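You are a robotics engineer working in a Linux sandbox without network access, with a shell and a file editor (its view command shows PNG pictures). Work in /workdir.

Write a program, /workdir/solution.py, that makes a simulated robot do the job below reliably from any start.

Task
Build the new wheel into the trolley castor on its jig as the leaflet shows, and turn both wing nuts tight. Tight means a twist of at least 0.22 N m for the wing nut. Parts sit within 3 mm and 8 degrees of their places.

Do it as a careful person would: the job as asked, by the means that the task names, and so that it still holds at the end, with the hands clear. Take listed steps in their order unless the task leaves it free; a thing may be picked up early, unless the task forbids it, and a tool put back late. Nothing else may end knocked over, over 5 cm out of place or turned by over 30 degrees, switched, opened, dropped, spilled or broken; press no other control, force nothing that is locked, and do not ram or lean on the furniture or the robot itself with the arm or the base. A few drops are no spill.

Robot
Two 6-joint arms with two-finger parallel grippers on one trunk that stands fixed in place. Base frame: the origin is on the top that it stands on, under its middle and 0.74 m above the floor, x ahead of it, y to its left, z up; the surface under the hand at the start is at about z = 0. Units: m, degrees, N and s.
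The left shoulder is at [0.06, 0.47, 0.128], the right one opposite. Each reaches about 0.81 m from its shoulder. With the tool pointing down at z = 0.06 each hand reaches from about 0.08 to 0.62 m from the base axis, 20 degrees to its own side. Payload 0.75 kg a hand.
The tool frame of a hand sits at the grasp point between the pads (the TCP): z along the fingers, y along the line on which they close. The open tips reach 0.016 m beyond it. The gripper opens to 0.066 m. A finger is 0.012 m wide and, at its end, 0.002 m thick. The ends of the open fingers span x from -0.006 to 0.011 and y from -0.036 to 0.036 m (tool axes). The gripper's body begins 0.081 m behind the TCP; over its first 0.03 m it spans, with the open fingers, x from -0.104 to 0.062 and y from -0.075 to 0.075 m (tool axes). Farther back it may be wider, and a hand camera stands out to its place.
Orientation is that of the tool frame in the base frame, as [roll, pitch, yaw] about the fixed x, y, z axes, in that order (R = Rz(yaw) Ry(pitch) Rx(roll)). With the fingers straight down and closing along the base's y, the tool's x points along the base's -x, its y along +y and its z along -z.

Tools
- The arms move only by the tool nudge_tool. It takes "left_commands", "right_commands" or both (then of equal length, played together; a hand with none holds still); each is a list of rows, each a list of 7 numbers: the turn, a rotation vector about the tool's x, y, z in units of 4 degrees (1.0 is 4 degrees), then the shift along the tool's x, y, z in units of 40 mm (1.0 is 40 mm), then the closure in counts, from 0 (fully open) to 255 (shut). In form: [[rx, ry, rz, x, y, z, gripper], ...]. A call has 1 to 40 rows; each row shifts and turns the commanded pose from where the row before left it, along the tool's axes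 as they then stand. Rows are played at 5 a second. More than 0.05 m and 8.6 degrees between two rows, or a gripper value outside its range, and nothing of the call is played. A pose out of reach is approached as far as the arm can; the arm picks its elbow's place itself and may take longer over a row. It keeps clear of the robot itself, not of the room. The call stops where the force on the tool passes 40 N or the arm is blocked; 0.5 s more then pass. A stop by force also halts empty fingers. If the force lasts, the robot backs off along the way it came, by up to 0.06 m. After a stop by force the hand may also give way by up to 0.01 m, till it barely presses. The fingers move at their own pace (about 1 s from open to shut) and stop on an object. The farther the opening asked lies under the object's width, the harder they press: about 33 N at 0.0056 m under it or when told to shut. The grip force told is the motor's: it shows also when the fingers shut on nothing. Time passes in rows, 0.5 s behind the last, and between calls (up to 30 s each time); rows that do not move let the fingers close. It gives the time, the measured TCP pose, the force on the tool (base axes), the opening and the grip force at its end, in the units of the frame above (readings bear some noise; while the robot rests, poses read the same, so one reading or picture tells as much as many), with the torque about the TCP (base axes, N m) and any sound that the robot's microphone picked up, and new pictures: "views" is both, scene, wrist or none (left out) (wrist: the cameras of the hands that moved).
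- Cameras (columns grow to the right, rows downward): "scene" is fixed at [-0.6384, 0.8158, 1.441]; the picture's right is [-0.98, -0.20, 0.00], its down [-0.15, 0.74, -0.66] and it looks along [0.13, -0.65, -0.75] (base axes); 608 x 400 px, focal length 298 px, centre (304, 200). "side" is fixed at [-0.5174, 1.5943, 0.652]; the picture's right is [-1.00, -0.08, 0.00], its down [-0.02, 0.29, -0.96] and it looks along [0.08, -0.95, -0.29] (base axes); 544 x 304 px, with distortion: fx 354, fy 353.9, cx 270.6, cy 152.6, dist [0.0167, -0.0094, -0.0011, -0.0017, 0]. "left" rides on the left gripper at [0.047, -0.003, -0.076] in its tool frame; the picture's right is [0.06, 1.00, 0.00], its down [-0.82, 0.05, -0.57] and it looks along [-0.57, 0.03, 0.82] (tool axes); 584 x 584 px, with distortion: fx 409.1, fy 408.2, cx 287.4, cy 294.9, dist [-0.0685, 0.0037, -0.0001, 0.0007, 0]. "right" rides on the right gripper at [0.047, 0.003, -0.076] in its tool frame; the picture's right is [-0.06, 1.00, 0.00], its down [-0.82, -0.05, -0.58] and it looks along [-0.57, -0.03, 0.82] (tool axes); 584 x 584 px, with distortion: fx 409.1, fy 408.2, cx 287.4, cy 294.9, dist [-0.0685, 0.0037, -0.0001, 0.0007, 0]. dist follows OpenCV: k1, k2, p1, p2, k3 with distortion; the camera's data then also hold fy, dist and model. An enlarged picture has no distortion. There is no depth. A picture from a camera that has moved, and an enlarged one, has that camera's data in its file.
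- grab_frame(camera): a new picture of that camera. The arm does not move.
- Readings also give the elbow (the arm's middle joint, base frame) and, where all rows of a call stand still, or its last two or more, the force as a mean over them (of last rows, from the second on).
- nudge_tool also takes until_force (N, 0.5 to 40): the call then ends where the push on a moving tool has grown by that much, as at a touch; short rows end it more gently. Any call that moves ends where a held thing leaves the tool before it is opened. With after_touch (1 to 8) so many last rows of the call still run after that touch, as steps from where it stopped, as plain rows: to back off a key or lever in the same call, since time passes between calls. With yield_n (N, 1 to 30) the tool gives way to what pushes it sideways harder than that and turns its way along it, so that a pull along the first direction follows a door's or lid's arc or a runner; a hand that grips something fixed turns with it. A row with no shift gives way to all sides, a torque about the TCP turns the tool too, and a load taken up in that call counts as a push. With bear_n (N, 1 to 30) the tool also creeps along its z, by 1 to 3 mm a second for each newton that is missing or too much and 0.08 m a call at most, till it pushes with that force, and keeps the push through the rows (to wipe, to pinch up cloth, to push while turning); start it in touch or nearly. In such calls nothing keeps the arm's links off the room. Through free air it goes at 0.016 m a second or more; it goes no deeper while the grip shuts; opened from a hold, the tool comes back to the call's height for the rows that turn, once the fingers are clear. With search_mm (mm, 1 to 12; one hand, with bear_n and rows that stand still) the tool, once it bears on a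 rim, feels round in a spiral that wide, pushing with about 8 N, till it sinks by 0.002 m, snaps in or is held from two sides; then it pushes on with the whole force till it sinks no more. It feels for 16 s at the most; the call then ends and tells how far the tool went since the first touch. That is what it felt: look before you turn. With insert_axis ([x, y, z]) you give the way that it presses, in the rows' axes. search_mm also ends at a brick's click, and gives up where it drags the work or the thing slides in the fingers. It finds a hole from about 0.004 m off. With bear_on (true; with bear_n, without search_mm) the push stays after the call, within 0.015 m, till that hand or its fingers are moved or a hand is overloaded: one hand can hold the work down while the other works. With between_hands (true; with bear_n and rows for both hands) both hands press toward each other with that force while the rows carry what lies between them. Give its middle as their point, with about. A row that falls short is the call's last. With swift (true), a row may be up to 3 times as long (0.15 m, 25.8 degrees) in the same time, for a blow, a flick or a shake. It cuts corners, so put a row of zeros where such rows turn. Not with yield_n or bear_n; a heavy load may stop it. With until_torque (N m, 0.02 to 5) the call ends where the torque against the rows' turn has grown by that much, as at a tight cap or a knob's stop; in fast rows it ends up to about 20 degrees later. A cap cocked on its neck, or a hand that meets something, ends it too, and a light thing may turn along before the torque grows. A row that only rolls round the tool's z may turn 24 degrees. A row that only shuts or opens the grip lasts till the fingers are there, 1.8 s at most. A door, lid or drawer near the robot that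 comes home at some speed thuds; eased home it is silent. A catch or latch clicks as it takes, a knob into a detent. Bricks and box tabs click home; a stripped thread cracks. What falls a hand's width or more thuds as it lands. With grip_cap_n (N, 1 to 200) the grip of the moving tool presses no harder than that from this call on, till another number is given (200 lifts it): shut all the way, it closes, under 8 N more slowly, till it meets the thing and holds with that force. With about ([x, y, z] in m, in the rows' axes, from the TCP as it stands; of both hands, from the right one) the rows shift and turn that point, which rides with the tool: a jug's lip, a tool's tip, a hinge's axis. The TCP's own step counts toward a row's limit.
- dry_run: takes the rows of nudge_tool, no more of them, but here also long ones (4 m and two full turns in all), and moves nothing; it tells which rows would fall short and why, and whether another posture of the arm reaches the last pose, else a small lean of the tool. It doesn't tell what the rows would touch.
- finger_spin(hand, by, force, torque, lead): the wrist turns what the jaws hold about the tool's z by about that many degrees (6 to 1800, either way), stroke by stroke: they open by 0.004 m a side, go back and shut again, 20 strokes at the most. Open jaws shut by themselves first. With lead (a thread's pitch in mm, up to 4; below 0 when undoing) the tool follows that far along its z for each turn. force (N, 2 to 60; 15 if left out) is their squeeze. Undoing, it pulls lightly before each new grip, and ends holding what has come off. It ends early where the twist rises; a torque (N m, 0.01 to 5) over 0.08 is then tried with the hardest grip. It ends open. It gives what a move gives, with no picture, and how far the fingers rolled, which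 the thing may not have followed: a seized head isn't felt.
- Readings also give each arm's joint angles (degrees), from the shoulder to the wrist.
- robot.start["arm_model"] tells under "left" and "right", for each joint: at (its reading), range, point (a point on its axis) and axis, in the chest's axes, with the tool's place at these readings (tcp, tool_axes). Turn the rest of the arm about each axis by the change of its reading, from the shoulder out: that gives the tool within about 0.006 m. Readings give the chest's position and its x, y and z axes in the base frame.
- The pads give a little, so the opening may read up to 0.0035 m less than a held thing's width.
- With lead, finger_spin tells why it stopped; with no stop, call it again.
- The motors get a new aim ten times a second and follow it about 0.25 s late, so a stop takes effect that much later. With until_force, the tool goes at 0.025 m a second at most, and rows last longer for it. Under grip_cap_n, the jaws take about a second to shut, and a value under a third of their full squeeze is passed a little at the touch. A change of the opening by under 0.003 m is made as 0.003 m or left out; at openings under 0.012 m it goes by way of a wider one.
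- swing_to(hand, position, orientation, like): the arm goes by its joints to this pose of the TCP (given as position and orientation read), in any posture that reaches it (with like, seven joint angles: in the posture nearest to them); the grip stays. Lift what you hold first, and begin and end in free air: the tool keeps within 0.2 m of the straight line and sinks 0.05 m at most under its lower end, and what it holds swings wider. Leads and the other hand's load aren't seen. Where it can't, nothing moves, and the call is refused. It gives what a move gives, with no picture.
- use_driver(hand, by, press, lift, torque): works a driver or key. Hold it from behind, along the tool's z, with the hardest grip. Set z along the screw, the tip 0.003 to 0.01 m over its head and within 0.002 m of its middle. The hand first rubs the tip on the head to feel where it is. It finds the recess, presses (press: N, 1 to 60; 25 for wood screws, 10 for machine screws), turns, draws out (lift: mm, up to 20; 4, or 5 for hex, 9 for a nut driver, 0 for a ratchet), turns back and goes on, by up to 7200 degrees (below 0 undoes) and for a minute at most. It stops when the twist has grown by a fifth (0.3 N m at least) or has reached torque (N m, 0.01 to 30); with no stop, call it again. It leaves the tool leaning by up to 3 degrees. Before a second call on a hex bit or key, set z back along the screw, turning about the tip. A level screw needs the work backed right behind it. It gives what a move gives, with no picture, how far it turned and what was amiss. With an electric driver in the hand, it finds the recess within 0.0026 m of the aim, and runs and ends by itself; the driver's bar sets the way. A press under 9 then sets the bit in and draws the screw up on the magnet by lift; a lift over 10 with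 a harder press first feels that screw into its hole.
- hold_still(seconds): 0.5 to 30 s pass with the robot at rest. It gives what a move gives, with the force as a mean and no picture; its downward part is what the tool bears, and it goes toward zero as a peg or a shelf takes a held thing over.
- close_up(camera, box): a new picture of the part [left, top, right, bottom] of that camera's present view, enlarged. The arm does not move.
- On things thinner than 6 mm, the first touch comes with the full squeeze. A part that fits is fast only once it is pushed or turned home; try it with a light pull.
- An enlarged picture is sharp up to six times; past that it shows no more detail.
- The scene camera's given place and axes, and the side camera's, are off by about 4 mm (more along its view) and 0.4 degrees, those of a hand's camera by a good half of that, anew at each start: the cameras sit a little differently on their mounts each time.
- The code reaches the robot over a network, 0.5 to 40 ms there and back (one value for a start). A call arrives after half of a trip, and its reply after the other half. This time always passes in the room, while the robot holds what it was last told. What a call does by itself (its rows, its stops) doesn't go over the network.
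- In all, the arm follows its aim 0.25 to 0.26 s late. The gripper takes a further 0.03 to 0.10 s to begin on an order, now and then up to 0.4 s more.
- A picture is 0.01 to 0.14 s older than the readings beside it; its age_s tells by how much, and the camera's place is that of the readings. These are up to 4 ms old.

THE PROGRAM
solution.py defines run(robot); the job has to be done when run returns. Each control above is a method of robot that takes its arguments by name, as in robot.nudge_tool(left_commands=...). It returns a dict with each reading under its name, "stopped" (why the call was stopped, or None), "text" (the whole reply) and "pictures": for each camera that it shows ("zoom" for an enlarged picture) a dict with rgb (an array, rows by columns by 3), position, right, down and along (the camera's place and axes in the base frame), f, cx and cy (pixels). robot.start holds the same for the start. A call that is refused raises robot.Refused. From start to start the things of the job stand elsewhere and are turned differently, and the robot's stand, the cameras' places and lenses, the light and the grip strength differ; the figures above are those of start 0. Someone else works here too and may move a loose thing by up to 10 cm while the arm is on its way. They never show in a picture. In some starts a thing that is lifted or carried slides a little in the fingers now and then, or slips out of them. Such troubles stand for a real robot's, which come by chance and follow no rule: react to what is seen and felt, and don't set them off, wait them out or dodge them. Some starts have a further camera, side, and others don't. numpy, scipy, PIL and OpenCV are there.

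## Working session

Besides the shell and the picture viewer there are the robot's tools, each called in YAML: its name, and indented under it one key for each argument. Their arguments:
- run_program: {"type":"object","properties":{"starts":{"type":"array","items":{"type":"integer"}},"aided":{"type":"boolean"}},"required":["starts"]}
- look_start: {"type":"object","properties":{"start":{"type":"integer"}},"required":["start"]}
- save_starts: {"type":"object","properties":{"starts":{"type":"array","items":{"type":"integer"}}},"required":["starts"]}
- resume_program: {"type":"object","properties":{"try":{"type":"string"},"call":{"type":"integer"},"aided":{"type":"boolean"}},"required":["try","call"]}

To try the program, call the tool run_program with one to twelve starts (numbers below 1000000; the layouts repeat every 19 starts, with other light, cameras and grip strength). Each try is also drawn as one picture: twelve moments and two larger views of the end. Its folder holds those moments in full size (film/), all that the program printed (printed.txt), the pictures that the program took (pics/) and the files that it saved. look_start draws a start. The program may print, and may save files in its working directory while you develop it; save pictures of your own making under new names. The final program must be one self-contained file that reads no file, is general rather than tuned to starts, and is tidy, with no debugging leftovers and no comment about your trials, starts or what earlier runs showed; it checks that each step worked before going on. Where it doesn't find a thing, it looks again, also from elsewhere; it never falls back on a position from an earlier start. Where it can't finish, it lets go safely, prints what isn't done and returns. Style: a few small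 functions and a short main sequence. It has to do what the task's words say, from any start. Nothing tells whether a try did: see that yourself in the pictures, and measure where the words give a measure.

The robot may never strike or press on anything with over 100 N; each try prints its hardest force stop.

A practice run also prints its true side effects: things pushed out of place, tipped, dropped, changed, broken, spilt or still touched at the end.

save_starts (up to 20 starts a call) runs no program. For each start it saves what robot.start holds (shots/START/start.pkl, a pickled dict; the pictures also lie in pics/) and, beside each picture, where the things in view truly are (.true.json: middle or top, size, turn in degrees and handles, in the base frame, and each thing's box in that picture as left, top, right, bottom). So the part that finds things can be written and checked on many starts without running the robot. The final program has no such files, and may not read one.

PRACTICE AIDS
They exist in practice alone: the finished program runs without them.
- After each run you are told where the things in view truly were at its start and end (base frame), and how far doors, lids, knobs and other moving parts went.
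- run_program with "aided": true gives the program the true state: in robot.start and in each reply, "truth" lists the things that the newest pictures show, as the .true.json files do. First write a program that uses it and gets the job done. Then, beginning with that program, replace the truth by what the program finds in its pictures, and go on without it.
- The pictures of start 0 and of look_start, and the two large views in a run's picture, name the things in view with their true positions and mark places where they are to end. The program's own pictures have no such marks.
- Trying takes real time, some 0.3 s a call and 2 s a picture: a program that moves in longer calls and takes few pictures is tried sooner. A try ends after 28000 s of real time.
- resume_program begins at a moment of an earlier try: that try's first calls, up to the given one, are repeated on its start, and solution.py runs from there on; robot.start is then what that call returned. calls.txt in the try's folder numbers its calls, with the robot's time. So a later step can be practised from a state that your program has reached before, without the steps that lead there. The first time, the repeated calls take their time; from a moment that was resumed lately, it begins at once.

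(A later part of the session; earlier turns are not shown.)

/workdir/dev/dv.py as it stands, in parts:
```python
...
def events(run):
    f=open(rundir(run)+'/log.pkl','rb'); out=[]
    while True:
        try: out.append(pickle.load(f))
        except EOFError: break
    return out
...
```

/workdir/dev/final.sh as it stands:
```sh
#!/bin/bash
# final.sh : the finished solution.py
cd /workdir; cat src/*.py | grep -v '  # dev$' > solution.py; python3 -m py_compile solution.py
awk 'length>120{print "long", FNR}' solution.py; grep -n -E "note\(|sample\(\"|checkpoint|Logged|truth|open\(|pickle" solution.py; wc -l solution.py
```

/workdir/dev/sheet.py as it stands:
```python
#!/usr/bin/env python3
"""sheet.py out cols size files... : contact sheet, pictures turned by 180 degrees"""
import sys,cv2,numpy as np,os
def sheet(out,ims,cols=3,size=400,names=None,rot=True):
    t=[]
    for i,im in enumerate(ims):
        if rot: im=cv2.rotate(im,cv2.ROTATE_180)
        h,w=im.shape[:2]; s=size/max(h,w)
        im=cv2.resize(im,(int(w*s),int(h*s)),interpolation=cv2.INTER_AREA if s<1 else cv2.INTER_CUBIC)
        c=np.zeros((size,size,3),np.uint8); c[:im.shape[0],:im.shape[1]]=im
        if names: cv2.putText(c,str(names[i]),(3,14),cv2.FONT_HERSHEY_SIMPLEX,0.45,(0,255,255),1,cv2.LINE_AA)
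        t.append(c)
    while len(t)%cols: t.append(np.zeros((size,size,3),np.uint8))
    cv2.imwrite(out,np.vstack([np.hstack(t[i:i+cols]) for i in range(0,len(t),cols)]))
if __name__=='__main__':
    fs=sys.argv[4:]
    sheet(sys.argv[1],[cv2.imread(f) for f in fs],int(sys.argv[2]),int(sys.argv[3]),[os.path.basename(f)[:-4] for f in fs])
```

```bash
cd /workdir && cp final_041.py solution.py && R=$(ls -t runs | head -1) && echo $R && cat runs/$R/printed.txt; grep -v -E "settle|centre|stroke" runs/$R/notes.txt | cut -c1-170 | head -70
```

```text
046_start950
Trying again: resumed after the nut left the pin
Trying again: the left arm would meet the robot
Trying again: the left arm would meet the robot
Trying again: the left arm would meet the robot
Trying again: the left arm would meet the robot
Trying again: the left arm would meet the robot
Trying again: the left arm would meet the robot
Trying again: the left arm would meet the robot
Trying again: the left arm would meet the robot
Trying again: the left arm would meet the robot
Traceback (most recent call last):
  File "solution.py", line 1965, in run
    build_in(bench, *step); bench.built.append((step[0], on_jig(*step[1:])))
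    ~~~~~~~~^^^^^^^^^^^^^^
  File "solution.py", line 1845, in build_in
    raise Stuck(f"the {kind.name} could not be built in")
<run_path>.Stuck: the wing nut could not be built in
[36 896s 2511] ===== wing nut 
[36 896s 2511] checkpoint   step=9
[40 904s 2530] jig   shift=[0.07, -0.07, 0.49, 0.54, 0.06, -0.16] at=[274.6, 56.9, 0.5] tilt=0.5 sup=0.96/132
[40 904s 2530] TROUBLE   why=resumed after the nut left the pin at=[247.02, 113.76, 160.96]
[41 905s 2532] TROUBLE   why=the left arm would meet the robot at=[247.23, 113.56, 161.16]
[42 906s 2534] TROUBLE   why=the left arm would meet the robot at=[247.23, 113.56, 161.16]
[43 906s 2536] TROUBLE   why=the left arm would meet the robot at=[247.23, 113.56, 161.16]
[44 907s 2537] TROUBLE   why=the left arm would meet the robot at=[247.23, 113.56, 161.16]
[45 908s 2539] TROUBLE   why=the left arm would meet the robot at=[247.23, 113.56, 161.16]
[46 908s 2541] TROUBLE   why=the left arm would meet the robot at=[247.23, 113.56, 161.16]
[47 909s 2543] TROUBLE   why=the left arm would meet the robot at=[247.23, 113.56, 161.16]
[48 910s 2545] TROUBLE   why=the left arm would meet the robot at=[247.23, 113.56, 161.16]
[49 910s 2546] TROUBLE   why=the left arm would meet the robot at=[247.23, 113.56, 161.16]
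```

```bash
cd /workdir/dev && python3 - <<'EOF'
from rp import *
ev=events('46:950')
for e in ev:
    if e[0]=='start': print('START',e[2].get('text'))
    if e[0]=='call':
        kw=e[1][1]; rows=kw.get('left_commands') or kw.get('right_commands')
        print('---',e[1][0],list(kw),rows and len(rows),rows and np.round(np.sum(rows,0)[:6],2))
        r=e[2]
        if 'left_position' in r:
            print(r['left_position'],r['left_orientation'],r['left_joint angles'],r['right_position'],r['left_contact_force'])
            print([l for l in r['text'].split('\n') if not l.startswith(('left_','right_','t:','chest'))])
EOF
```

```text
START 1.67 times; it has an f, cx and cy of its own
--- nudge_tool ['left_commands', 'views'] 15 [-1.23 -2.32 15.47 -4.08 -5.87  0.55]
[0.26, 0.124, 0.1622] [178.1, -0.3, 124.6] [60.9, 9.1, 0.0, 91.1, -1.9, 80.3, 5.7] [0.3406, -0.0057, 0.0849] [-2.5, 13.7, -1.5]
['left hand out of reach, approached as far as the arm can: row 15 (row 15: the arm would meet the other arm; short by 0.01 m and 2.0 degrees)', "left joints allow a turn about the tool's z of: [170.0, 0.0]", 'the right wrist leant on something, up to 11 N']
--- nudge_tool ['left_commands', 'views'] 6 [-0.   -0.16  0.82  2.39 -0.26 -0.11]
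[0.1973, 0.1919, 0.1614] [178.2, 0.4, 115.9] [64.9, -7.9, 0.0, 111.8, -1.9, 75.8, 1.2] [0.3194, 0.0064, 0.0849] [3.0, -5.6, 0.8]
["left joints allow a turn about the tool's z of: [170.0, -170.0]", 'the right wrist leant on something, up to 10 N']
--- nudge_tool ['left_commands', 'views'] 7 [ 0.15  0.01 -0.11 -2.63  0.19  0.04]
[0.245, 0.108, 0.1619] [178.6, 0.2, 116.0] [63.6, 9.9, 0.0, 90.0, -1.5, 79.9, -0.1] [0.3359, -0.0031, 0.0847] [-6.8, 10.2, -1.6]
["left joints allow a turn about the tool's z of: [170.0, 0.0]", 'the right wrist leant on something, up to 8 N']
--- grab_frame ['camera'] None None
--- nudge_tool ['left_commands', 'views'] 1 [ 0.02 -0.21 -0.1  -0.19  0.05 -0.09]
[0.2452, 0.1078, 0.1621] [178.6, 0.1, 116.0] [63.6, 10.0, 0.0, 89.8, -1.5, 80.1, -0.1] [0.3362, -0.0033, 0.0847] [-4.8, 8.4, -1.5]
['left hand out of reach, approached as far as the arm can: row 1 (row 1: the arm would meet the other arm; short by 0.007 m and 1.0 degrees)', "left joints allow a turn about the tool's z of: [170.0, 0.0]", 'the right wrist leant on something, up to 6 N']
--- nudge_tool ['left_commands', 'views'] 1 [ 0.02 -0.27 -0.1  -0.19  0.05 -0.09]
[0.2452, 0.1078, 0.1621] [178.6, 0.1, 116.0] [63.6, 10.0, 0.0, 89.8, -1.5, 80.1, -0.1] [0.3362, -0.0033, 0.0847] [-4.1, 8.3, -3.4]
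['left hand out of reach, approached as far as the arm can: row 1 (row 1: the arm would meet the other arm; short by 0.009 m and 1.0 degrees)', "left joints allow a turn about the tool's z of: [170.0, 0.0]", 'the right wrist leant on something, up to 5 N']
--- nudge_tool ['left_commands', 'views'] 1 [ 0.02 -0.24 -0.1  -0.18  0.05 -0.09]
[0.2452, 0.1078, 0.1621] [178.6, 0.1, 116.0] [63.6, 10.0, 0.0, 89.8, -1.5, 80.1, -0.1] [0.3362, -0.0033, 0.0847] [-5.5, 8.1, -2.4]
['left hand out of reach, approached as far as the arm can: row 1 (row 1: the arm would meet the other arm; short by 0.009 m and 1.0 degrees)', "left joints allow a turn about the tool's z of: [170.0, 0.0]", 'the right wrist leant on something, up to 5 N']
--- nudge_tool ['left_commands', 'views'] 1 [ 0.02 -0.24 -0.1  -0.18  0.05 -0.09]
[0.2452, 0.1078, 0.1621] [178.6, 0.1, 116.0] [63.6, 10.0, 0.0, 89.8, -1.5, 80.1, -0.1] [0.3362, -0.0033, 0.0847] [-4.7, 8.2, -2.9]
['left hand out of reach, approached as far as the arm can: row 1 (row 1: the arm would meet the other arm; short by 0.008 m and 1.0 degrees)', "left joints allow a turn about the tool's z of: [170.0, 0.0]", 'the right wrist leant on something, up to 5 N']
--- nudge_tool ['left_commands', 'views'] 1 [ 0.02 -0.24 -0.1  -0.18  0.05 -0.09]
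[0.2452, 0.1078, 0.1621] [178.6, 0.1, 116.0] [63.6, 10.0, 0.0, 89.8, -1.5, 80.1, -0.1] [0.3362, -0.0033, 0.0847] [-4.9, 8.2, -2.6]
['left hand out of reach, approached as far as the arm can: row 1 (row 1: the arm would meet the other arm; short by 0.008 m and 1.0 degrees)', "left joints allow a turn about the tool's z of: [170.0, 0.0]", 'the right wrist leant on something, up to 5 N']
--- nudge_tool ['left_commands', 'views'] 1 [ 0.02 -0.24 -0.1  -0.18  0.05 -0.09]
[0.2452, 0.1078, 0.1621] [178.6, 0.1, 116.0] [63.6, 10.0, 0.0, 89.8, -1.5, 80.1, -0.1] [0.3362, -0.0033, 0.0847] [-4.7, 8.2, -2.4]
['left hand out of reach, approached as far as the arm can: row 1 (row 1: the arm would meet the other arm; short by 0.008 m and 1.0 degrees)', "left joints allow a turn about the tool's z of: [170.0, 0.0]", 'the right wrist leant on something, up to 5 N']
--- nudge_tool ['left_commands', 'views'] 1 [ 0.02 -0.24 -0.1  -0.18  0.05 -0.09]
[0.2452, 0.1078, 0.1621] [178.6, 0.1, 116.0] [63.6, 10.0, 0.0, 89.8, -1.5, 80.1, -0.1] [0.3362, -0.0033, 0.0847] [-4.6, 8.4, -2.0]
['left hand out of reach, approached as far as the arm can: row 1 (row 1: the arm would meet the other arm; short by 0.008 m and 1.0 degrees)', "left joints allow a turn about the tool's z of: [170.0, 0.0]", 'the right wrist leant on something, up to 5 N']
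--- nudge_tool ['left_commands', 'views'] 1 [ 0.02 -0.24 -0.1  -0.18  0.05 -0.09]
[0.2452, 0.1078, 0.1621] [178.6, 0.1, 116.0] [63.6, 10.0, 0.0, 89.8, -1.5, 80.1, -0.1] [0.3362, -0.0033, 0.0847] [-4.9, 8.2, -1.8]
['left hand out of reach, approached as far as the arm can: row 1 (row 1: the arm would meet the other arm; short by 0.008 m and 1.0 degrees)', "left joints allow a turn about the tool's z of: [170.0, 0.0]", 'the right wrist leant on something, up to 5 N']
--- nudge_tool ['left_commands', 'views'] 1 [ 0.02 -0.24 -0.1  -0.18  0.05 -0.09]
[0.2452, 0.1078, 0.1621] [178.6, 0.1, 116.0] [63.6, 10.0, 0.0, 89.8, -1.5, 80.1, -0.1] [0.3362, -0.0033, 0.0847] [-4.2, 8.5, -1.9]
['left hand out of reach, approached as far as the arm can: row 1 (row 1: the arm would meet the other arm; short by 0.008 m and 1.0 degrees)', "left joints allow a turn about the tool's z of: [170.0, 0.0]", 'the right wrist leant on something, up to 5 N']
--- nudge_tool ['left_commands', 'views'] 15 [  1.15   2.23 -15.72   4.46   5.42  -0.53]
[0.2261, 0.396, 0.1879] [-179.5, -8.2, 179.1] [20.5, -28.3, 0.0, 125.0, 3.2, 91.0, 19.4] [0.3205, 0.0057, 0.0848] [4.4, -1.9, 1.3]
["left joints allow a turn about the tool's z of: [190.0, -150.0]", 'the right wrist leant on something, up to 5 N']
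```

```bash
cd /workdir && sed 's/    bench.built.pop(); real/    bench.busy = bench.arms[1]; bench.built.pop(); real/' runs/046_start950/solution.py > solution.py && grep -n "bench.built.pop" solution.py
```

```text
1958:    bench.busy = bench.arms[1]; bench.built.pop(); real = globals()['fetch']
```

resume_program:
  try: "041_start950"
  call: 736
  aided: false

```text
start 950: the program ran to its end; ended at 1172 s after 174 calls; force stops 0; side effects: none; picture: runs/047_start950/film.png
truly, at the start (base frame, m): castor fork middle [0.273, 0.055, 0.041], turned 137.0 degrees; thread guard middle [0.235, 0.331, 0.019], turned 88.0 degrees; thread guard middle [0.233, 0.241, 0.019], turned 88.0 degrees; ball bearing middle [0.326, 0.348, 0.02], turned 88.0 degrees; ball bearing middle [0.322, 0.218, 0.02], turned 88.0 degrees; brass spacer middle [0.383, 0.388, 0.007], turned -61.0 degrees; new trolley wheel middle [0.321, -0.183, 0.027], turned 91.0 degrees; fork side plate middle [0.318, -0.303, 0.026], turned 1.0 degrees; wing nut middle [0.159, -0.205, 0.01], turned -60.0 degrees; wing nut middle [0.148, -0.314, 0.01], turned 101.0 degrees; hub parts board middle [0.279, 0.285, 0.01], turned -92.0 degrees; castor leaflet middle [0.513, 0.035, 0.133], turned -88.0 degrees; wheel board middle [0.292, -0.239, 0.01], turned -89.0 degrees; special offer card middle [0.335, 0.224, -0.203], turned -89.0 degrees; small toilet gel bottle middle [0.316, -0.175, -0.171], turned -69.0 degrees; small dish liquid bottle middle [0.401, -0.174, -0.171], turned 41.0 degrees
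truly, at the end (base frame, m): castor fork middle [0.273, 0.055, 0.041], turned 137.0 degrees; thread guard middle [0.317, 0.014, 0.059], turned 17.0 degrees; new trolley wheel middle [0.317, 0.014, 0.043], turned 153.0 degrees; fork side plate middle [0.293, 0.037, 0.068], turned 137.0 degrees; flat washer middle [0.265, 0.062, 0.067], turned 138.0 degrees; flat washer middle [0.317, 0.014, 0.066], turned 83.0 degrees; wing nut middle [0.317, 0.014, 0.077], turned 32.0 degrees; wing nut middle [0.148, -0.314, 0.01], turned 101.0 degrees; hub parts board middle [0.278, 0.286, 0.01], turned -92.0 degrees; wheel board middle [0.292, -0.239, 0.01], turned -89.0 degrees; small floor cleaner bottle middle [0.317, -0.271, -0.171], turned -14.0 degrees; shelf divider middle [0.258, 0.274, -0.214], turned -89.0 degrees; shelf divider middle [0.296, 0.274, -0.214], turned -89.0 degrees; small bathroom cleaner bottle middle [0.269, 0.476, -0.229], turned -179.0 degrees; small toilet gel bottle middle [0.402, -0.27, -0.171], turned 111.0 degrees; small toilet gel bottle middle [0.316, -0.175, -0.171], turned -69.0 degrees
Trying again: resumed after the nut left the pin
```

```bash
cd /workdir && cp final_041.py solution.py && R=$(ls -t runs | head -1) && echo $R && cat runs/$R/printed.txt; grep -v -E "settle|centre|stroke" runs/$R/notes.txt | cut -c1-170 | head -70
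```

```text
047_start950
Trying again: resumed after the nut left the pin
[36 896s 1] ===== wing nut 
[36 896s 1] checkpoint   step=9
[40 909s 29] jig   shift=[0.31, -0.16, 0.68, 0.61, -0.12, -0.17] at=[274.9, 56.8, 0.7] tilt=0.6 sup=0.95/119
[40 909s 29] TROUBLE   why=resumed after the nut left the pin at=[250.49, 110.94, 158.34]
[42 909s 32] jig   shift=[0.68, -0.29, 1.01, 0.4, 0.0, -0.13] at=[275.2, 56.6, 1.0] tilt=0.4 sup=0.95/114
[44 911s 36] survey  n001 spot=[250.49, 110.94, 0.0]
[46 915s 57] strays  n002 best=[(0.72, [323.0, 9.0, 78.0]), (0.45, [271.0, 65.0, 92.0]), (0.45, [333.0, 26.0, 24.0]), (0.42, [299.0, 46.0, 86.0]), (0.41, [271.0, 65.0, 92
[48 929s 93] strays  n003 best=[(0.52, [251.0, 73.0, 17.0]), (0.49, [245.0, 63.0, 18.0]), (0.48, [252.0, 74.0, 18.0]), (0.48, [267.0, 55.0, 10.0]), (0.37, [255.0, 74.0, 7
[50 941s 117] identify wing nut  at=[330.8, 2.0, 74.5] tilt=70.2 sup=0.82/123
[50 941s 117] inspect wing nut n004 at=[330.8, 2.0, 74.5] tilt=70.2 sup=0.82/123
[50 941s 117] hindrance   mm=0
[50 941s 117] grip   arm=left ready=False lean=32.18
[52 947s 129] survey  n005 spot=[120.0, 180.0, 0.0]
[52 947s 129] spot   at=[108.0, 196.0, 0.0] room=83.14
[55 955s 146] free wing nut n006 at=[330.1, 1.6, 73.6] tilt=70.2 sup=0.77/116
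[55 955s 146] again   shift=[-0.64, -0.48, -0.99, -0.6, 0.57, -0.52] support=0.77
[63 961s 162] gripped   opening=36.5 force=25.1
[75 979s 218] opened   force=[0.2, -0.1, -0.5] z=26.53
[81 990s 241] identify wing nut  at=[105.6, 199.9, 0.8] tilt=1.3 sup=0.86/111
[81 990s 241] inspect wing nut n007 at=[105.6, 199.9, 0.8] tilt=1.3 sup=0.86/111
[82 990s 243] hindrance   mm=0
[82 990s 243] grip   arm=left ready=True lean=0.0
[86 994s 250] free wing nut n008 at=[105.4, 199.4, 0.3] tilt=0.0 sup=0.81/104
[86 994s 250] again   shift=[-0.11, -0.53, -0.51, 0.01, -0.0, -0.14] support=0.81
[95 1001s 265] gripped   opening=36.7 force=24.7
[100 1010s 291] free wing nut n009 at=[333.9, -5.2, 92.0] tilt=0.6 sup=0.75/100
[100 1010s 291] held   shift=[-0.01, 0.16, -0.48, -0.0, 0.01, 0.05] support=0.75
[100 1010s 291] tip  n010 shift=[0.78, 0.22, -0.0] at=[319.6, 16.6, 82.0] tilt=0.0 sup=0.86/32
[113 1023s 376] tip  n011 shift=[-0.47, -0.48, 0.0] at=[319.1, 16.2, 82.0] tilt=0.0 sup=0.81/30
[113 1023s 376] placed wing nut n012 high=7.58 at=[319.3, 16.1, 74.6] tilt=1.1 sup=0.91/134
[140 1064s 554] tip  n013 shift=[0.04, 0.3, -0.0] at=[319.1, 16.5, 82.0] tilt=0.0 sup=0.95/35
[140 1064s 555] placed wing nut n014 high=5.18 at=[319.4, 16.7, 72.2] tilt=1.6 sup=0.86/120
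[163 1100s 728] tip  n015 shift=[-0.07, -0.14, -0.0] at=[319.1, 16.3, 82.0] tilt=0.0 sup=0.97/36
[163 1100s 728] placed wing nut n016 high=3.25 at=[319.4, 16.8, 70.2] tilt=1.6 sup=0.87/122
[193 1152s 991] STOPPED   why=stopped in row 14 (left hand): the torque grew by the amount asked; the commanded pose is now the measured one
[194 1153s 997] tighten   wrist=-57.49 torque=[0.04, -0.04, 0.04] force=[0.4, 0.5, -0.4]
[195 1154s 1006] tighten   wrist=-56.28 torque=[0.23, 0.02, 0.23] force=[1.6, -3.8, 2.2]
[196 1155s 1016] tighten   wrist=-54.8 torque=[-0.07, 0.04, 0.22] force=[-1.2, 0.3, -0.1]
[197 1156s 1025] tighten   wrist=-53.0 torque=[0.05, 0.1, 0.23] force=[-0.3, -0.4, -1.2]
[198 1157s 1035] tighten   wrist=-50.91 torque=[-0.04, 0.09, 0.29] force=[-0.7, 0.3, -1.1]
[199 1158s 1045] tighten   wrist=-49.2 torque=[0.02, 0.09, 0.32] force=[-0.7, 0.1, -1.7]
[200 1158s 1055] tighten   wrist=-47.23 torque=[0.05, 0.06, 0.31] force=[-1.2, -0.2, -1.4]
[201 1159s 1066] tighten   wrist=-45.46 torque=[0.07, 0.11, 0.36] force=[1.8, -4.4, -0.9]
[202 1160s 1076] tighten   wrist=-43.55 torque=[0.05, 0.05, 0.3] force=[0.7, -3.6, -0.8]
[203 1161s 1086] tighten   wrist=-41.56 torque=[0.02, 0.06, 0.28] force=[-1.8, -0.3, -2.0]
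[204 1162s 1097] tighten   wrist=-40.05 torque=[0.04, 0.04, 0.41] force=[-1.6, 0.4, -2.7]
[205 1163s 1110] tighten   wrist=-40.05 torque=[0.12, -0.07, 0.76] force=[-0.5, -3.5, -0.9]
[208 1166s 1123] tip  n017 shift=[0.24, 0.35, -0.0] at=[319.3, 16.7, 82.0] tilt=0.0 sup=0.97/36
[208 1166s 1123] placed wing nut n018 high=0.13 at=[319.2, 16.7, 67.1] tilt=1.7 sup=0.80/113
[208 1166s 1123] checkpoint   step=10
```

```bash
cd /workdir && dev/final.sh && cp solution.py final_048.py && diff final_041.py solution.py
```

```text
1839 solution.py
483c483
<                        *[all_round(tilt, 360, 12) for tilt in (90, 122, 150)]))
---
>                        *[all_round(tilt, 360, 12) for tilt in (64, 90, 122, 150)]))
1039a1040,1056
> SLANT = 0.53        # how far the leaflet leans back for its height
> 
> 
> def map_value(cells, points):
>     """What a map of the table holds under these points."""
>     index = np.round((points - TABLE[0, 0])[..., :2] / CELL).astype(int)
>     return cells[tuple(np.clip(index, 0, np.array(cells.shape) - 1).T)]
> 
> 
> def leaflet_map(wood, seen):
>     """How deep each cell lies in the leaflet's place, which begins where the wood is seen to end."""
>     def farthest(cells):
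>         return np.max(TABLE[..., 0] * cv2.morphologyEx(np.uint8(cells), cv2.MORPH_OPEN, disc(3)), 0)
> 
>     foot = np.maximum(farthest(wood), 0.35)
>     behind = (TABLE[..., 0] > foot) & (farthest(seen > wood) > foot + 20 * MM)
>     return cv2.distanceTransform(cv2.dilate(np.uint8(behind), disc(4)), cv2.DIST_L2, 5) * CELL
1054a1072,1073
>         self.wood, self.seen = np.zeros((2, *TABLE.shape[:2]), np.uint8)        # cells seen as wood, and seen at all
>         self.leaflet = leaflet_map(self.wood, self.seen)
1062,1063c1081,1084
<         warmth, green = (np.abs(cv2.GaussianBlur(colour, (0, 0), 2)) for colour in (view.warmth, view.green))
<         bare = view.sample((warmth < 0.075) * (green < 0.06) * view.free, view.pixels(TABLE))
---
>         warmth, green = (cv2.GaussianBlur(colour, (0, 0), 2) for colour in (view.warmth, view.green))
>         wood = (warmth > -0.075) * (np.abs(green) < 0.06) * view.free
>         masks = wood * (warmth < 0.075), wood, view.free
>         bare, wood, seen = (view.sample(mask, view.pixels(TABLE)) for mask in masks)
1064a1086,1087
>         self.wood, self.seen = self.wood | wood, self.seen | seen
>         self.leaflet = leaflet_map(self.wood, self.seen)
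1067,1069c1090,1093
<     def room_at(self, point):
<         cell = np.round((point - TABLE[0, 0])[:2] / CELL).astype(int)
<         return self.room[tuple(np.clip(cell, 0, np.array(self.room.shape) - 1))]
---
>     def overhang(self, pose):
>         """How far the hand's body reaches into the leaflet, or into the margin round it."""
>         body = pose(BODY)
>         return map_value(self.leaflet, body - SLANT * body[:, 2:] * X).max()
1125c1149
<     bare = np.array([bench.room_at(point) for point in body])
---
>     bare = map_value(bench.room, body)
1126a1151
>     leaflet += 10 * bench.overhang(pose)
1341c1366
<     """By how many mm the jig stands in the way of the fingers or of the camera. A like grip that failed counts too."""
---
>     """By how many mm jig and leaflet stand in the way of hand and camera. A like grip that failed counts too."""
1349c1374
<     return np.max((tops - points[:, 2])[tops > 0], initial=0) / MM + 4 * alike ** 2
---
>     return np.max((tops - points[:, 2])[tops > 0], initial=bench.overhang(pose)) / MM + 4 * alike ** 2
```

run_program:
  starts: [1140,1141,1142,1144,1145,1148,1151,1153,1154,1155,1157,1158]
  aided: false

```text
start 1140: the program ran to its end; ended at 1148 s after 876 calls; force stops 0; side effects: none; picture: runs/048_start1140/film.png
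truly, at the start (base frame, m): castor fork middle [0.273, 0.055, 0.041], turned 137.0 degrees; thread guard middle [0.235, 0.331, 0.019], turned 88.0 degrees; thread guard middle [0.233, 0.241, 0.019], turned 88.0 degrees; ball bearing middle [0.326, 0.348, 0.02], turned 88.0 degrees; ball bearing middle [0.322, 0.218, 0.02], turned 88.0 degrees; brass spacer middle [0.383, 0.388, 0.007], turned -61.0 degrees; new trolley wheel middle [0.321, -0.183, 0.027], turned 91.0 degrees; fork side plate middle [0.318, -0.303, 0.026], turned 1.0 degrees; wing nut middle [0.159, -0.205, 0.01], turned -60.0 degrees; wheel board middle [0.292, -0.239, 0.01], turned -89.0 degrees; castor leaflet middle [0.513, 0.035, 0.133], turned -88.0 degrees; hub parts board middle [0.279, 0.285, 0.01], turned -92.0 degrees
truly, at the end (base frame, m): castor fork middle [0.273, 0.055, 0.041], turned 137.0 degrees; thread guard middle [0.317, 0.014, 0.059], turned 44.0 degrees; thread guard middle [0.317, 0.014, 0.027], turned 77.0 degrees; new trolley wheel middle [0.317, 0.014, 0.043], turned 153.0 degrees; fork side plate middle [0.294, 0.037, 0.069], turned 137.0 degrees; flat washer middle [0.266, 0.063, 0.067], turned 158.0 degrees; flat washer middle [0.317, 0.014, 0.066], turned 80.0 degrees; wing nut middle [0.317, 0.014, 0.077], turned 32.0 degrees; wing nut middle [0.266, 0.062, 0.078], turned -18.0 degrees; hub parts board middle [0.277, 0.286, 0.01], turned -92.0 degrees; wheel board middle [0.292, -0.239, 0.01], turned -89.0 degrees
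The castor is built and both wing nuts are tight.

start 1141: the program ran to its end; ended at 1577 s after 1206 calls; force stops 0; side effects: none; picture: runs/048_start1141/film.png
truly, at the start (base frame, m): castor fork middle [0.253, -0.038, 0.041], turned -153.0 degrees; thread guard middle [0.229, 0.251, 0.019], turned 92.0 degrees; thread guard middle [0.233, 0.161, 0.019], turned 92.0 degrees; ball bearing middle [0.318, 0.275, 0.02], turned 92.0 degrees; ball bearing middle [0.324, 0.145, 0.02], turned 92.0 degrees; brass spacer middle [0.283, 0.27, 0.014], turned 70.0 degrees; new trolley wheel middle [0.302, -0.245, 0.027], turned 89.0 degrees; fork side plate middle [0.295, -0.365, 0.026], turned -1.0 degrees; wheel board middle [0.271, -0.3, 0.01], turned -91.0 degrees; castor leaflet middle [0.502, -0.028, 0.133], turned -91.0 degrees; hub parts board middle [0.276, 0.208, 0.01], turned -88.0 degrees
truly, at the end (base frame, m): castor fork middle [0.252, -0.035, 0.041], turned -152.0 degrees; thread guard middle [0.29, -0.044, 0.027], turned 9.0 degrees; thread guard middle [0.305, -0.006, 0.028], turned 10.0 degrees; ball bearing middle [0.305, -0.006, 0.054], turned 118.0 degrees; new trolley wheel middle [0.305, -0.007, 0.045], turned 76.0 degrees; fork side plate middle [0.295, -0.365, 0.026], turned -1.0 degrees; flat washer middle [0.212, -0.204, 0.017], turned 89.0 degrees; flat washer middle [0.211, -0.259, 0.017], turned 89.0 degrees; wing nut middle [0.14, -0.308, 0.01], turned -114.0 degrees; wing nut middle [0.199, -0.279, 0.018], turned -64.0 degrees; wheel board middle [0.271, -0.3, 0.01], turned -91.0 degrees; hub parts board middle [0.275, 0.209, 0.01], turned -88.0 degrees
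Trying again: the left arm was stopped in row 6 (left hand): the held thing left the tool; the commanded pose is now the measured one
Trying again: no thread guard was found
Trying again: no thread guard was found
Trying again: no thread guard was found
Trying again: no thread guard was found
Trying again: no thread guard was found
Trying again: no thread guard was found
Trying again: no thread guard was found
Trying again: no thread guard was found
Trying again: no thread guard was found
Trying again: no thread guard was found
Stopped: the thread guard could not be built in. Not built in: thread guard, side plate, washer, washer, wing nut, wing nut

start 1142: the program ran to its end; ended at 1147 s after 927 calls; force stops 0; side effects: none; picture: runs/048_start1142/film.png
truly, at the start (base frame, m): castor fork middle [0.21, 0.028, 0.041], turned 77.0 degrees; thread guard middle [0.179, 0.308, 0.019], turned 96.0 degrees; thread guard middle [0.188, 0.219, 0.019], turned 96.0 degrees; ball bearing middle [0.279, 0.208, 0.02], turned 96.0 degrees; new trolley wheel middle [0.31, -0.191, 0.027], turned 96.0 degrees; fork side plate middle [0.317, -0.311, 0.026], turned 6.0 degrees; wheel board middle [0.286, -0.249, 0.01], turned -84.0 degrees; castor leaflet middle [0.486, 0.029, 0.133], turned -86.0 degrees; hub parts board middle [0.228, 0.268, 0.01], turned -84.0 degrees
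truly, at the end (base frame, m): castor fork middle [0.21, 0.028, 0.041], turned 77.0 degrees; thread guard middle [0.196, -0.03, 0.059], turned 10.0 degrees; thread guard middle [0.196, -0.03, 0.027], turned 38.0 degrees; new trolley wheel middle [0.197, -0.03, 0.043], turned 112.0 degrees; fork side plate middle [0.204, 0.001, 0.069], turned 77.0 degrees; flat washer middle [0.213, 0.037, 0.067], turned 113.0 degrees; flat washer middle [0.196, -0.031, 0.066], turned 113.0 degrees; wing nut middle [0.213, 0.038, 0.078], turned -63.0 degrees; wing nut middle [0.196, -0.03, 0.077], turned 167.0 degrees; hub parts board middle [0.226, 0.271, 0.01], turned -84.0 degrees; wheel board middle [0.286, -0.249, 0.01], turned -84.0 degrees
Trying again: the brass spacer is no longer where it was
The castor is built and both wing nuts are tight.

start 1144: the program ran to its end; ended at 1271 s after 890 calls; force stops 0; side effects: none; picture: runs/048_start1144/film.png
truly, at the start (base frame, m): castor fork middle [0.241, 0.092, 0.041], turned -150.0 degrees; thread guard middle [0.211, 0.37, 0.019], turned 91.0 degrees; thread guard middle [0.214, 0.28, 0.019], turned 91.0 degrees; ball bearing middle [0.301, 0.392, 0.02], turned 91.0 degrees; ball bearing middle [0.304, 0.262, 0.02], turned 91.0 degrees; brass spacer middle [0.276, 0.315, 0.014], turned 69.0 degrees; new trolley wheel middle [0.303, -0.138, 0.027], turned 91.0 degrees; fork side plate middle [0.301, -0.258, 0.026], turned 1.0 degrees; wing nut middle [0.159, -0.118, 0.01], turned 7.0 degrees; wing nut middle [0.161, -0.195, 0.01], turned 9.0 degrees; wheel board middle [0.275, -0.193, 0.01], turned -89.0 degrees; castor leaflet middle [0.491, 0.173, 0.133], turned -86.0 degrees; hub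 parts board middle [0.257, 0.326, 0.01], turned -89.0 degrees
truly, at the end (base frame, m): castor fork middle [0.241, 0.092, 0.041], turned -150.0 degrees; thread guard middle [0.293, 0.122, 0.027], turned 110.0 degrees; thread guard middle [0.293, 0.122, 0.059], turned 148.0 degrees; new trolley wheel middle [0.293, 0.122, 0.043], turned -29.0 degrees; fork side plate middle [0.265, 0.105, 0.069], turned -150.0 degrees; flat washer middle [0.232, 0.087, 0.067], turned 165.0 degrees; flat washer middle [0.292, 0.122, 0.066], turned -94.0 degrees; wing nut middle [0.232, 0.087, 0.078], turned 161.0 degrees; wing nut middle [0.293, 0.122, 0.077], turned -150.0 degrees; hub parts board middle [0.256, 0.327, 0.01], turned -88.0 degrees; wheel board middle [0.274, -0.194, 0.01], turned -89.0 degrees; castor leaflet middle [0.501, 0.172, 0.133], turned -88.0 degrees
The castor is built and both wing nuts are tight.

start 1145: the program ran to its end; ended at 1147 s after 887 calls; force stops 0; side effects: none; picture: runs/048_start1145/film.png
truly, at the start (base frame, m): castor fork middle [0.209, 0.03, 0.041], turned -138.0 degrees; thread guard middle [0.163, 0.288, 0.019], turned 95.0 degrees; thread guard middle [0.171, 0.198, 0.019], turned 95.0 degrees; ball bearing middle [0.251, 0.316, 0.02], turned 95.0 degrees; ball bearing middle [0.262, 0.186, 0.02], turned 95.0 degrees; brass spacer middle [0.299, 0.178, 0.014], turned -91.0 degrees; new trolley wheel middle [0.287, -0.213, 0.027], turned 95.0 degrees; fork side plate middle [0.293, -0.333, 0.026], turned 5.0 degrees; castor leaflet middle [0.456, 0.047, 0.133], turned -89.0 degrees; wheel board middle [0.262, -0.271, 0.01], turned -85.0 degrees; hub parts board middle [0.212, 0.247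, 0.01], turned -85.0 degrees
truly, at the end (base frame, m): castor fork middle [0.21, 0.03, 0.041], turned -138.0 degrees; thread guard middle [0.254, 0.07, 0.059], turned 105.0 degrees; thread guard middle [0.254, 0.07, 0.027], turned 15.0 degrees; new trolley wheel middle [0.254, 0.07, 0.043], turned 108.0 degrees; fork side plate middle [0.229, 0.048, 0.069], turned -139.0 degrees; flat washer middle [0.202, 0.024, 0.067], turned 94.0 degrees; flat washer middle [0.254, 0.07, 0.066], turned 17.0 degrees; wing nut middle [0.254, 0.07, 0.077], turned 27.0 degrees; wing nut middle [0.202, 0.023, 0.078], turned 144.0 degrees; wheel board middle [0.262, -0.271, 0.01], turned -85.0 degrees; hub parts board middle [0.211, 0.247, 0.01], turned -85.0 degrees; castor leaflet middle [0.456, 0.047, 0.133], turned -89.0 degrees; wire basket middle [0.309, 0.451, -0.23], turned -85.0 degrees
The castor is built and both wing nuts are tight.

start 1148: the program ran to its end; ended at 1209 s after 928 calls; force stops 0; side effects: none; picture: runs/048_start1148/film.png
truly, at the start (base frame, m): castor fork middle [0.227, 0.049, 0.041], turned -23.0 degrees; thread guard middle [0.18, 0.34, 0.019], turned 93.0 degrees; thread guard middle [0.185, 0.25, 0.019], turned 93.0 degrees; ball bearing middle [0.269, 0.365, 0.02], turned 93.0 degrees; ball bearing middle [0.276, 0.235, 0.02], turned 93.0 degrees; brass spacer middle [0.314, 0.26, 0.014], turned 134.0 degrees; new trolley wheel middle [0.29, -0.165, 0.027], turned 93.0 degrees; fork side plate middle [0.292, -0.285, 0.026], turned 3.0 degrees; flat washer middle [0.198, -0.13, 0.017], turned 93.0 degrees; flat washer middle [0.201, -0.185, 0.017], turned 93.0 degrees; wing nut middle [0.118, -0.184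, 0.01], turned -173.0 degrees; castor leaflet middle [0.476, 0.056, 0.133], turned -86.0 degrees; hub parts board middle [0.228, 0.297, 0.01], turned -87.0 degrees; wheel board middle [0.263, -0.221, 0.01], turned -87.0 degrees
truly, at the end (base frame, m): castor fork middle [0.227, 0.049, 0.041], turned -23.0 degrees; thread guard middle [0.172, 0.073, 0.027], turned 115.0 degrees; thread guard middle [0.172, 0.072, 0.059], turned 98.0 degrees; new trolley wheel middle [0.172, 0.072, 0.043], turned -171.0 degrees; fork side plate middle [0.202, 0.059, 0.069], turned -23.0 degrees; flat washer middle [0.236, 0.044, 0.067], turned 176.0 degrees; flat washer middle [0.172, 0.072, 0.066], turned 101.0 degrees; wing nut middle [0.172, 0.072, 0.077], turned -128.0 degrees; wing nut middle [0.236, 0.045, 0.078], turned -99.0 degrees; hub parts board middle [0.228, 0.298, 0.01], turned -87.0 degrees; wheel board middle [0.263, -0.221, 0.01], turned -87.0 degrees; small bathroom cleaner bottle middle [0.209, 0.492, -0.229], turned -177.0 degrees; small bathroom cleaner bottle middle [0.29, 0.496, -0.229], turned 3.0 degrees; castor leaflet middle [0.476, 0.056, 0.133], turned -86.0 degrees
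Trying again: the right arm was stopped in row 14 (right hand): the held thing left the tool; the commanded pose is now the measured one
The castor is built and both wing nuts are tight.

start 1151: the program ran to its end; ended at 1471 s after 1104 calls; force stops 2, the hardest at 60 N; side effects: none; picture: runs/048_start1151/film.png
truly, at the start (base frame, m): castor fork middle [0.212, 0.023, 0.041], turned 1.0 degrees; thread guard middle [0.201, 0.361, 0.019], turned 85.0 degrees; thread guard middle [0.193, 0.271, 0.019], turned 85.0 degrees; ball bearing middle [0.293, 0.372, 0.02], turned 85.0 degrees; ball bearing middle [0.28, 0.243, 0.02], turned 85.0 degrees; new trolley wheel middle [0.218, -0.168, 0.026], turned 126.0 degrees; fork side plate middle [0.216, -0.274, 0.026], turned -5.0 degrees; castor leaflet middle [0.453, 0.058, 0.133], turned -94.0 degrees; wheel board middle [0.197, -0.207, 0.01], turned -95.0 degrees; hub parts board middle [0.242, 0.312, 0.01], turned -95.0 degrees
truly, at the end (base frame, m): castor fork middle [0.212, 0.023, 0.041], turned 1.0 degrees; thread guard middle [0.152, 0.022, 0.027], turned 118.0 degrees; thread guard middle [0.153, 0.021, 0.059], turned 101.0 degrees; new trolley wheel middle [0.152, 0.021, 0.043], turned 98.0 degrees; fork side plate middle [0.184, 0.022, 0.069], turned 1.0 degrees; flat washer middle [0.222, 0.023, 0.067], turned 42.0 degrees; flat washer middle [0.152, 0.021, 0.066], turned -40.0 degrees; wing nut middle [0.152, 0.022, 0.077], turned -119.0 degrees; wing nut middle [0.222, 0.023, 0.078], turned 119.0 degrees; hub parts board middle [0.24, 0.314, 0.01], turned -96.0 degrees; wheel board middle [0.197, -0.207, 0.01], turned -95.0 degrees; castor leaflet middle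 [0.453, 0.058, 0.133], turned -94.0 degrees; small bathroom cleaner bottle middle [0.253, 0.506, -0.229], turned 175.0 degrees
Trying again: the right arm was stopped in row 10 (right hand): the held thing left the tool; the commanded pose is now the measured one
Trying again: the wing nut left the hand
Trying again: the wing nut did not come up in the fingers
Trying again: the wing nut did not come up in the fingers
Trying again: the wing nut did not come up in the fingers
Trying again: the wing nut did not come up in the fingers
The castor is built and both wing nuts are tight.

start 1153: the program ran to its end; ended at 1393 s after 1037 calls; force stops 0; side effects: none; picture: runs/048_start1153/film.png
truly, at the start (base frame, m): castor fork middle [0.224, -0.002, 0.041], turned -22.0 degrees; thread guard middle [0.217, 0.308, 0.019], turned 88.0 degrees; thread guard middle [0.214, 0.218, 0.019], turned 88.0 degrees; ball bearing middle [0.307, 0.325, 0.02], turned 88.0 degrees; ball bearing middle [0.303, 0.195, 0.02], turned 88.0 degrees; brass spacer middle [0.356, 0.299, 0.007], turned 87.0 degrees; new trolley wheel middle [0.297, -0.191, 0.027], turned 91.0 degrees; fork side plate middle [0.293, -0.311, 0.026], turned 1.0 degrees; castor leaflet middle [0.478, 0.062, 0.133], turned -92.0 degrees; hub parts board middle [0.26, 0.262, 0.01], turned -92.0 degrees; wheel board middle [0.267, -0.247, 0.01], turned -89.0 degrees
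truly, at the end (base frame, m): castor fork middle [0.224, -0.002, 0.041], turned -22.0 degrees; thread guard middle [0.169, 0.021, 0.027], turned 20.0 degrees; thread guard middle [0.169, 0.021, 0.059], turned 113.0 degrees; new trolley wheel middle [0.168, 0.02, 0.043], turned 37.0 degrees; fork side plate middle [0.199, 0.008, 0.069], turned -23.0 degrees; flat washer middle [0.233, -0.006, 0.067], turned 53.0 degrees; flat washer middle [0.169, 0.021, 0.066], turned 53.0 degrees; wing nut middle [0.169, 0.021, 0.077], turned -127.0 degrees; wing nut middle [0.233, -0.006, 0.078], turned -71.0 degrees; hub parts board middle [0.26, 0.262, 0.01], turned -92.0 degrees; wheel board middle [0.267, -0.247, 0.01], turned -89.0 degrees; castor leaflet middle [0.478, 0.062, 0.133], turned -92.0 degrees
Trying again: no brass spacer was found
Trying again: the wing nut is no longer where it was
The castor is built and both wing nuts are tight.

start 1154: the program ran to its end; ended at 985 s after 765 calls; force stops 0; side effects: none; picture: runs/048_start1154/film.png
truly, at the start (base frame, m): castor fork middle [0.276, -0.023, 0.041], turned -153.0 degrees; thread guard middle [0.283, 0.301, 0.019], turned 84.0 degrees; thread guard middle [0.273, 0.211, 0.019], turned 84.0 degrees; ball bearing middle [0.375, 0.31, 0.02], turned 84.0 degrees; ball bearing middle [0.36, 0.181, 0.02], turned 84.0 degrees; brass spacer middle [0.326, 0.18, 0.014], turned -83.0 degrees; new trolley wheel middle [0.306, -0.215, 0.027], turned 84.0 degrees; fork side plate middle [0.287, -0.334, 0.026], turned -6.0 degrees; wheel board middle [0.27, -0.267, 0.01], turned -96.0 degrees; castor leaflet middle [0.516, -0.017, 0.133], turned -98.0 degrees; hub parts board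 middle [0.323, 0.251, 0.01], turned -96.0 degrees
truly, at the end (base frame, m): castor fork middle [0.276, -0.023, 0.041], turned -153.0 degrees; thread guard middle [0.329, 0.005, 0.059], turned 110.0 degrees; thread guard middle [0.329, 0.005, 0.027], turned -9.0 degrees; ball bearing middle [0.329, 0.005, 0.052], turned 80.0 degrees; brass spacer middle [0.329, 0.005, 0.043], turned -175.0 degrees; new trolley wheel middle [0.329, 0.004, 0.043], turned 80.0 degrees; fork side plate middle [0.301, -0.01, 0.069], turned -154.0 degrees; flat washer middle [0.267, -0.027, 0.067], turned 67.0 degrees; flat washer middle [0.33, 0.004, 0.066], turned 109.0 degrees; wing nut middle [0.329, 0.005, 0.077], turned -168.0 degrees; wing nut middle [0.267, -0.027, 0.078], turned 98.0 degrees; wheel board middle [0.27, -0.267, 0.01], turned -96.0 degrees; hub parts board middle [0.323, 0.251, 0.01], turned -96.0 degrees
The castor is built and both wing nuts are tight.

start 1155: the program ran to its end; ended at 1100 s after 831 calls; force stops 0; side effects: none; picture: runs/048_start1155/film.png
truly, at the start (base frame, m): castor fork middle [0.276, 0.016, 0.041], turned -59.0 degrees; thread guard middle [0.273, 0.316, 0.019], turned 85.0 degrees; thread guard middle [0.265, 0.227, 0.019], turned 85.0 degrees; ball bearing middle [0.365, 0.328, 0.02], turned 85.0 degrees; ball bearing middle [0.353, 0.198, 0.02], turned 85.0 degrees; new trolley wheel middle [0.302, -0.196, 0.027], turned 84.0 degrees; fork side plate middle [0.286, -0.315, 0.026], turned -6.0 degrees; wheel board middle [0.267, -0.248, 0.01], turned -96.0 degrees; castor leaflet middle [0.511, -0.029, 0.133], turned -97.0 degrees; hub parts board middle [0.314, 0.267, 0.01], turned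 -95.0 degrees
truly, at the end (base frame, m): castor fork middle [0.275, 0.015, 0.041], turned -60.0 degrees; thread guard middle [0.245, 0.067, 0.027], turned 80.0 degrees; thread guard middle [0.246, 0.066, 0.059], turned 71.0 degrees; new trolley wheel middle [0.246, 0.067, 0.043], turned 144.0 degrees; fork side plate middle [0.261, 0.039, 0.069], turned -60.0 degrees; flat washer middle [0.28, 0.006, 0.067], turned 130.0 degrees; flat washer middle [0.245, 0.067, 0.066], turned 55.0 degrees; wing nut middle [0.28, 0.006, 0.078], turned 103.0 degrees; wing nut middle [0.245, 0.067, 0.077], turned 30.0 degrees; wheel board middle [0.267, -0.248, 0.01], turned -96.0 degrees; hub parts board middle [0.312, 0.268, 0.01], turned -95.0 degrees
Trying again: the wing nut is no longer where it was
The castor is built and both wing nuts are tight.

start 1157: the program ran to its end; ended at 1139 s after 904 calls; force stops 0; side effects: none; picture: runs/048_start1157/film.png
truly, at the start (base frame, m): castor fork middle [0.152, 0.046, 0.041], turned 83.0 degrees; thread guard middle [0.171, 0.324, 0.019], turned 91.0 degrees; thread guard middle [0.172, 0.234, 0.019], turned 91.0 degrees; ball bearing middle [0.261, 0.345, 0.02], turned 91.0 degrees; ball bearing middle [0.262, 0.215, 0.02], turned 91.0 degrees; brass spacer middle [0.312, 0.294, 0.007], turned -92.0 degrees; new trolley wheel middle [0.256, -0.185, 0.027], turned 91.0 degrees; fork side plate middle [0.252, -0.305, 0.026], turned 1.0 degrees; castor leaflet middle [0.458, 0.022, 0.133], turned -89.0 degrees; wheel board middle [0.227, -0.24, 0.01], turned -89.0 degrees; hub parts board middle [0.216, 0.28, 0.01], turned -89.0 degrees
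truly, at the end (base frame, m): castor fork middle [0.152, 0.046, 0.041], turned 83.0 degrees; thread guard middle [0.145, -0.013, 0.059], turned -22.0 degrees; thread guard middle [0.144, -0.013, 0.027], turned 36.0 degrees; new trolley wheel middle [0.144, -0.014, 0.043], turned 68.0 degrees; fork side plate middle [0.148, 0.019, 0.069], turned 83.0 degrees; flat washer middle [0.153, 0.055, 0.067], turned 86.0 degrees; flat washer middle [0.144, -0.013, 0.066], turned 69.0 degrees; wing nut middle [0.153, 0.056, 0.078], turned 95.0 degrees; wing nut middle [0.144, -0.013, 0.077], turned 113.0 degrees; hub parts board middle [0.214, 0.283, 0.01], turned -90.0 degrees; wheel board middle [0.227, -0.24, 0.01], turned -89.0 degrees; castor leaflet middle [0.458, 0.022, 0.133], turned -89.0 degrees
The castor is built and both wing nuts are tight.

start 1158: the program ran to its end; ended at 1026 s after 814 calls; force stops 0; side effects: none; picture: runs/048_start1158/film.png
truly, at the start (base frame, m): castor fork middle [0.252, 0.021, 0.041], turned 29.0 degrees; thread guard middle [0.239, 0.327, 0.019], turned 96.0 degrees; thread guard middle [0.249, 0.238, 0.019], turned 96.0 degrees; ball bearing middle [0.327, 0.357, 0.02], turned 96.0 degrees; ball bearing middle [0.341, 0.227, 0.02], turned 96.0 degrees; brass spacer middle [0.321, 0.262, 0.014], turned 10.0 degrees; new trolley wheel middle [0.272, -0.192, 0.025], turned 8.0 degrees; fork side plate middle [0.294, -0.301, 0.026], turned -2.0 degrees; wing nut middle [0.17, -0.22, 0.012], turned -173.0 degrees; wing nut middle [0.124, -0.258, 0.01], turned -105.0 degrees; castor leaflet middle [0.502, 0.021, 0.133], turned -92.0 degrees; wheel board middle [0.272, -0.235, 0.01], turned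 -92.0 degrees; hub parts board middle [0.289, 0.287, 0.01], turned -84.0 degrees
truly, at the end (base frame, m): castor fork middle [0.252, 0.021, 0.041], turned 29.0 degrees; thread guard middle [0.199, -0.008, 0.027], turned 12.0 degrees; thread guard middle [0.2, -0.008, 0.059], turned -30.0 degrees; new trolley wheel middle [0.199, -0.009, 0.043], turned -7.0 degrees; fork side plate middle [0.228, 0.008, 0.069], turned 28.0 degrees; flat washer middle [0.261, 0.025, 0.067], turned 71.0 degrees; flat washer middle [0.199, -0.007, 0.066], turned 82.0 degrees; wing nut middle [0.261, 0.026, 0.078], turned 101.0 degrees; wing nut middle [0.199, -0.008, 0.077], turned -16.0 degrees; hub parts board middle [0.288, 0.288, 0.01], turned -84.0 degrees; wheel board middle [0.271, -0.235, 0.01], turned -92.0 degrees
The castor is built and both wing nuts are tight.
```

```bash
cd /workdir
for s in 1141 1151 1144; do grep -E "close_up|grab_frame" runs/048_start$s/calls.txt | awk '{print $1}' > /tmp/cn; ls runs/048_start$s/pics/*.png | xargs -n1 basename | sort -n | grep -v ^000 > /tmp/pn; paste -d: /tmp/cn /tmp/pn > /tmp/map$s; done; cat /tmp/map1141 | sed 's/.png//' | sed -n 40,90p | tr '\n' ' '; echo; cat /tmp/map1151 | sed 's/.png//' | tail -58 | tr '\n' ' '
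python3 dev/sheet.py pics/f1141.png 6 270 $(sed -n 43,72p /tmp/map1141 | cut -d: -f2 | sed 's#^#runs/048_start1141/pics/#')
python3 dev/sheet.py pics/f1151.png 8 210 $(tail -56 /tmp/map1151 | cut -d: -f2 | sed 's#^#runs/048_start1151/pics/#')
```

```text
374:415_left 377:419_zoom 381:423_zoom 392:434_zoom 411:454_zoom 427:471_zoom 445:489_zoom 463:508_right 466:511_zoom 468:513_zoom 480:526_zoom 484:530_zoom 509:555_zoom 541:588_zoom 578:627_zoom 612:662_zoom 616:666_zoom 629:679_zoom 654:705_zoom 690:742_zoom 711:763_zoom 736:789_left 738:791_left 740:793_left 742:795_left 744:797_left 746:799_left 748:801_left 750:803_left 752:806_left 755:809_right 758:812_zoom 761:815_right 763:817_right 765:819_right 767:821_right 769:823_right 771:825_right 773:827_right 775:829_right 777:831_right 779:833_right 781:835_right 784:838_zoom 788:843_right 790:845_right 792:847_zoom 794:849_zoom 797:852_zoom 800:855_right 802:857_right 
494:538_zoom 499:543_right 503:547_zoom 509:554_zoom 522:567_zoom 534:580_left 539:585_zoom 543:589_left 545:591_zoom 547:594_zoom 550:597_zoom 553:600_left 556:603_zoom 583:631_zoom 587:636_zoom 615:664_zoom 619:668_zoom 633:683_zoom 650:700_zoom 677:728_zoom 703:755_zoom 738:791_zoom 741:794_left 744:798_right 748:802_zoom 753:807_right 755:809_right 758:812_zoom 772:826_left 777:831_zoom 781:836_right 783:838_right 786:841_zoom 800:855_left 805:860_zoom 809:864_right 811:866_right 814:869_zoom 829:885_left 834:890_zoom 838:894_right 840:896_right 843:899_zoom 858:915_left 863:920_zoom 867:924_right 869:926_right 872:929_zoom 897:954_zoom 901:959_right 904:962_zoom 931:989_zoom 938:996_zoom 952:1011_zoom 968:1027_zoom 1008:1068_zoom 1040:1100_zoom 1102:1164_zoom 
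```

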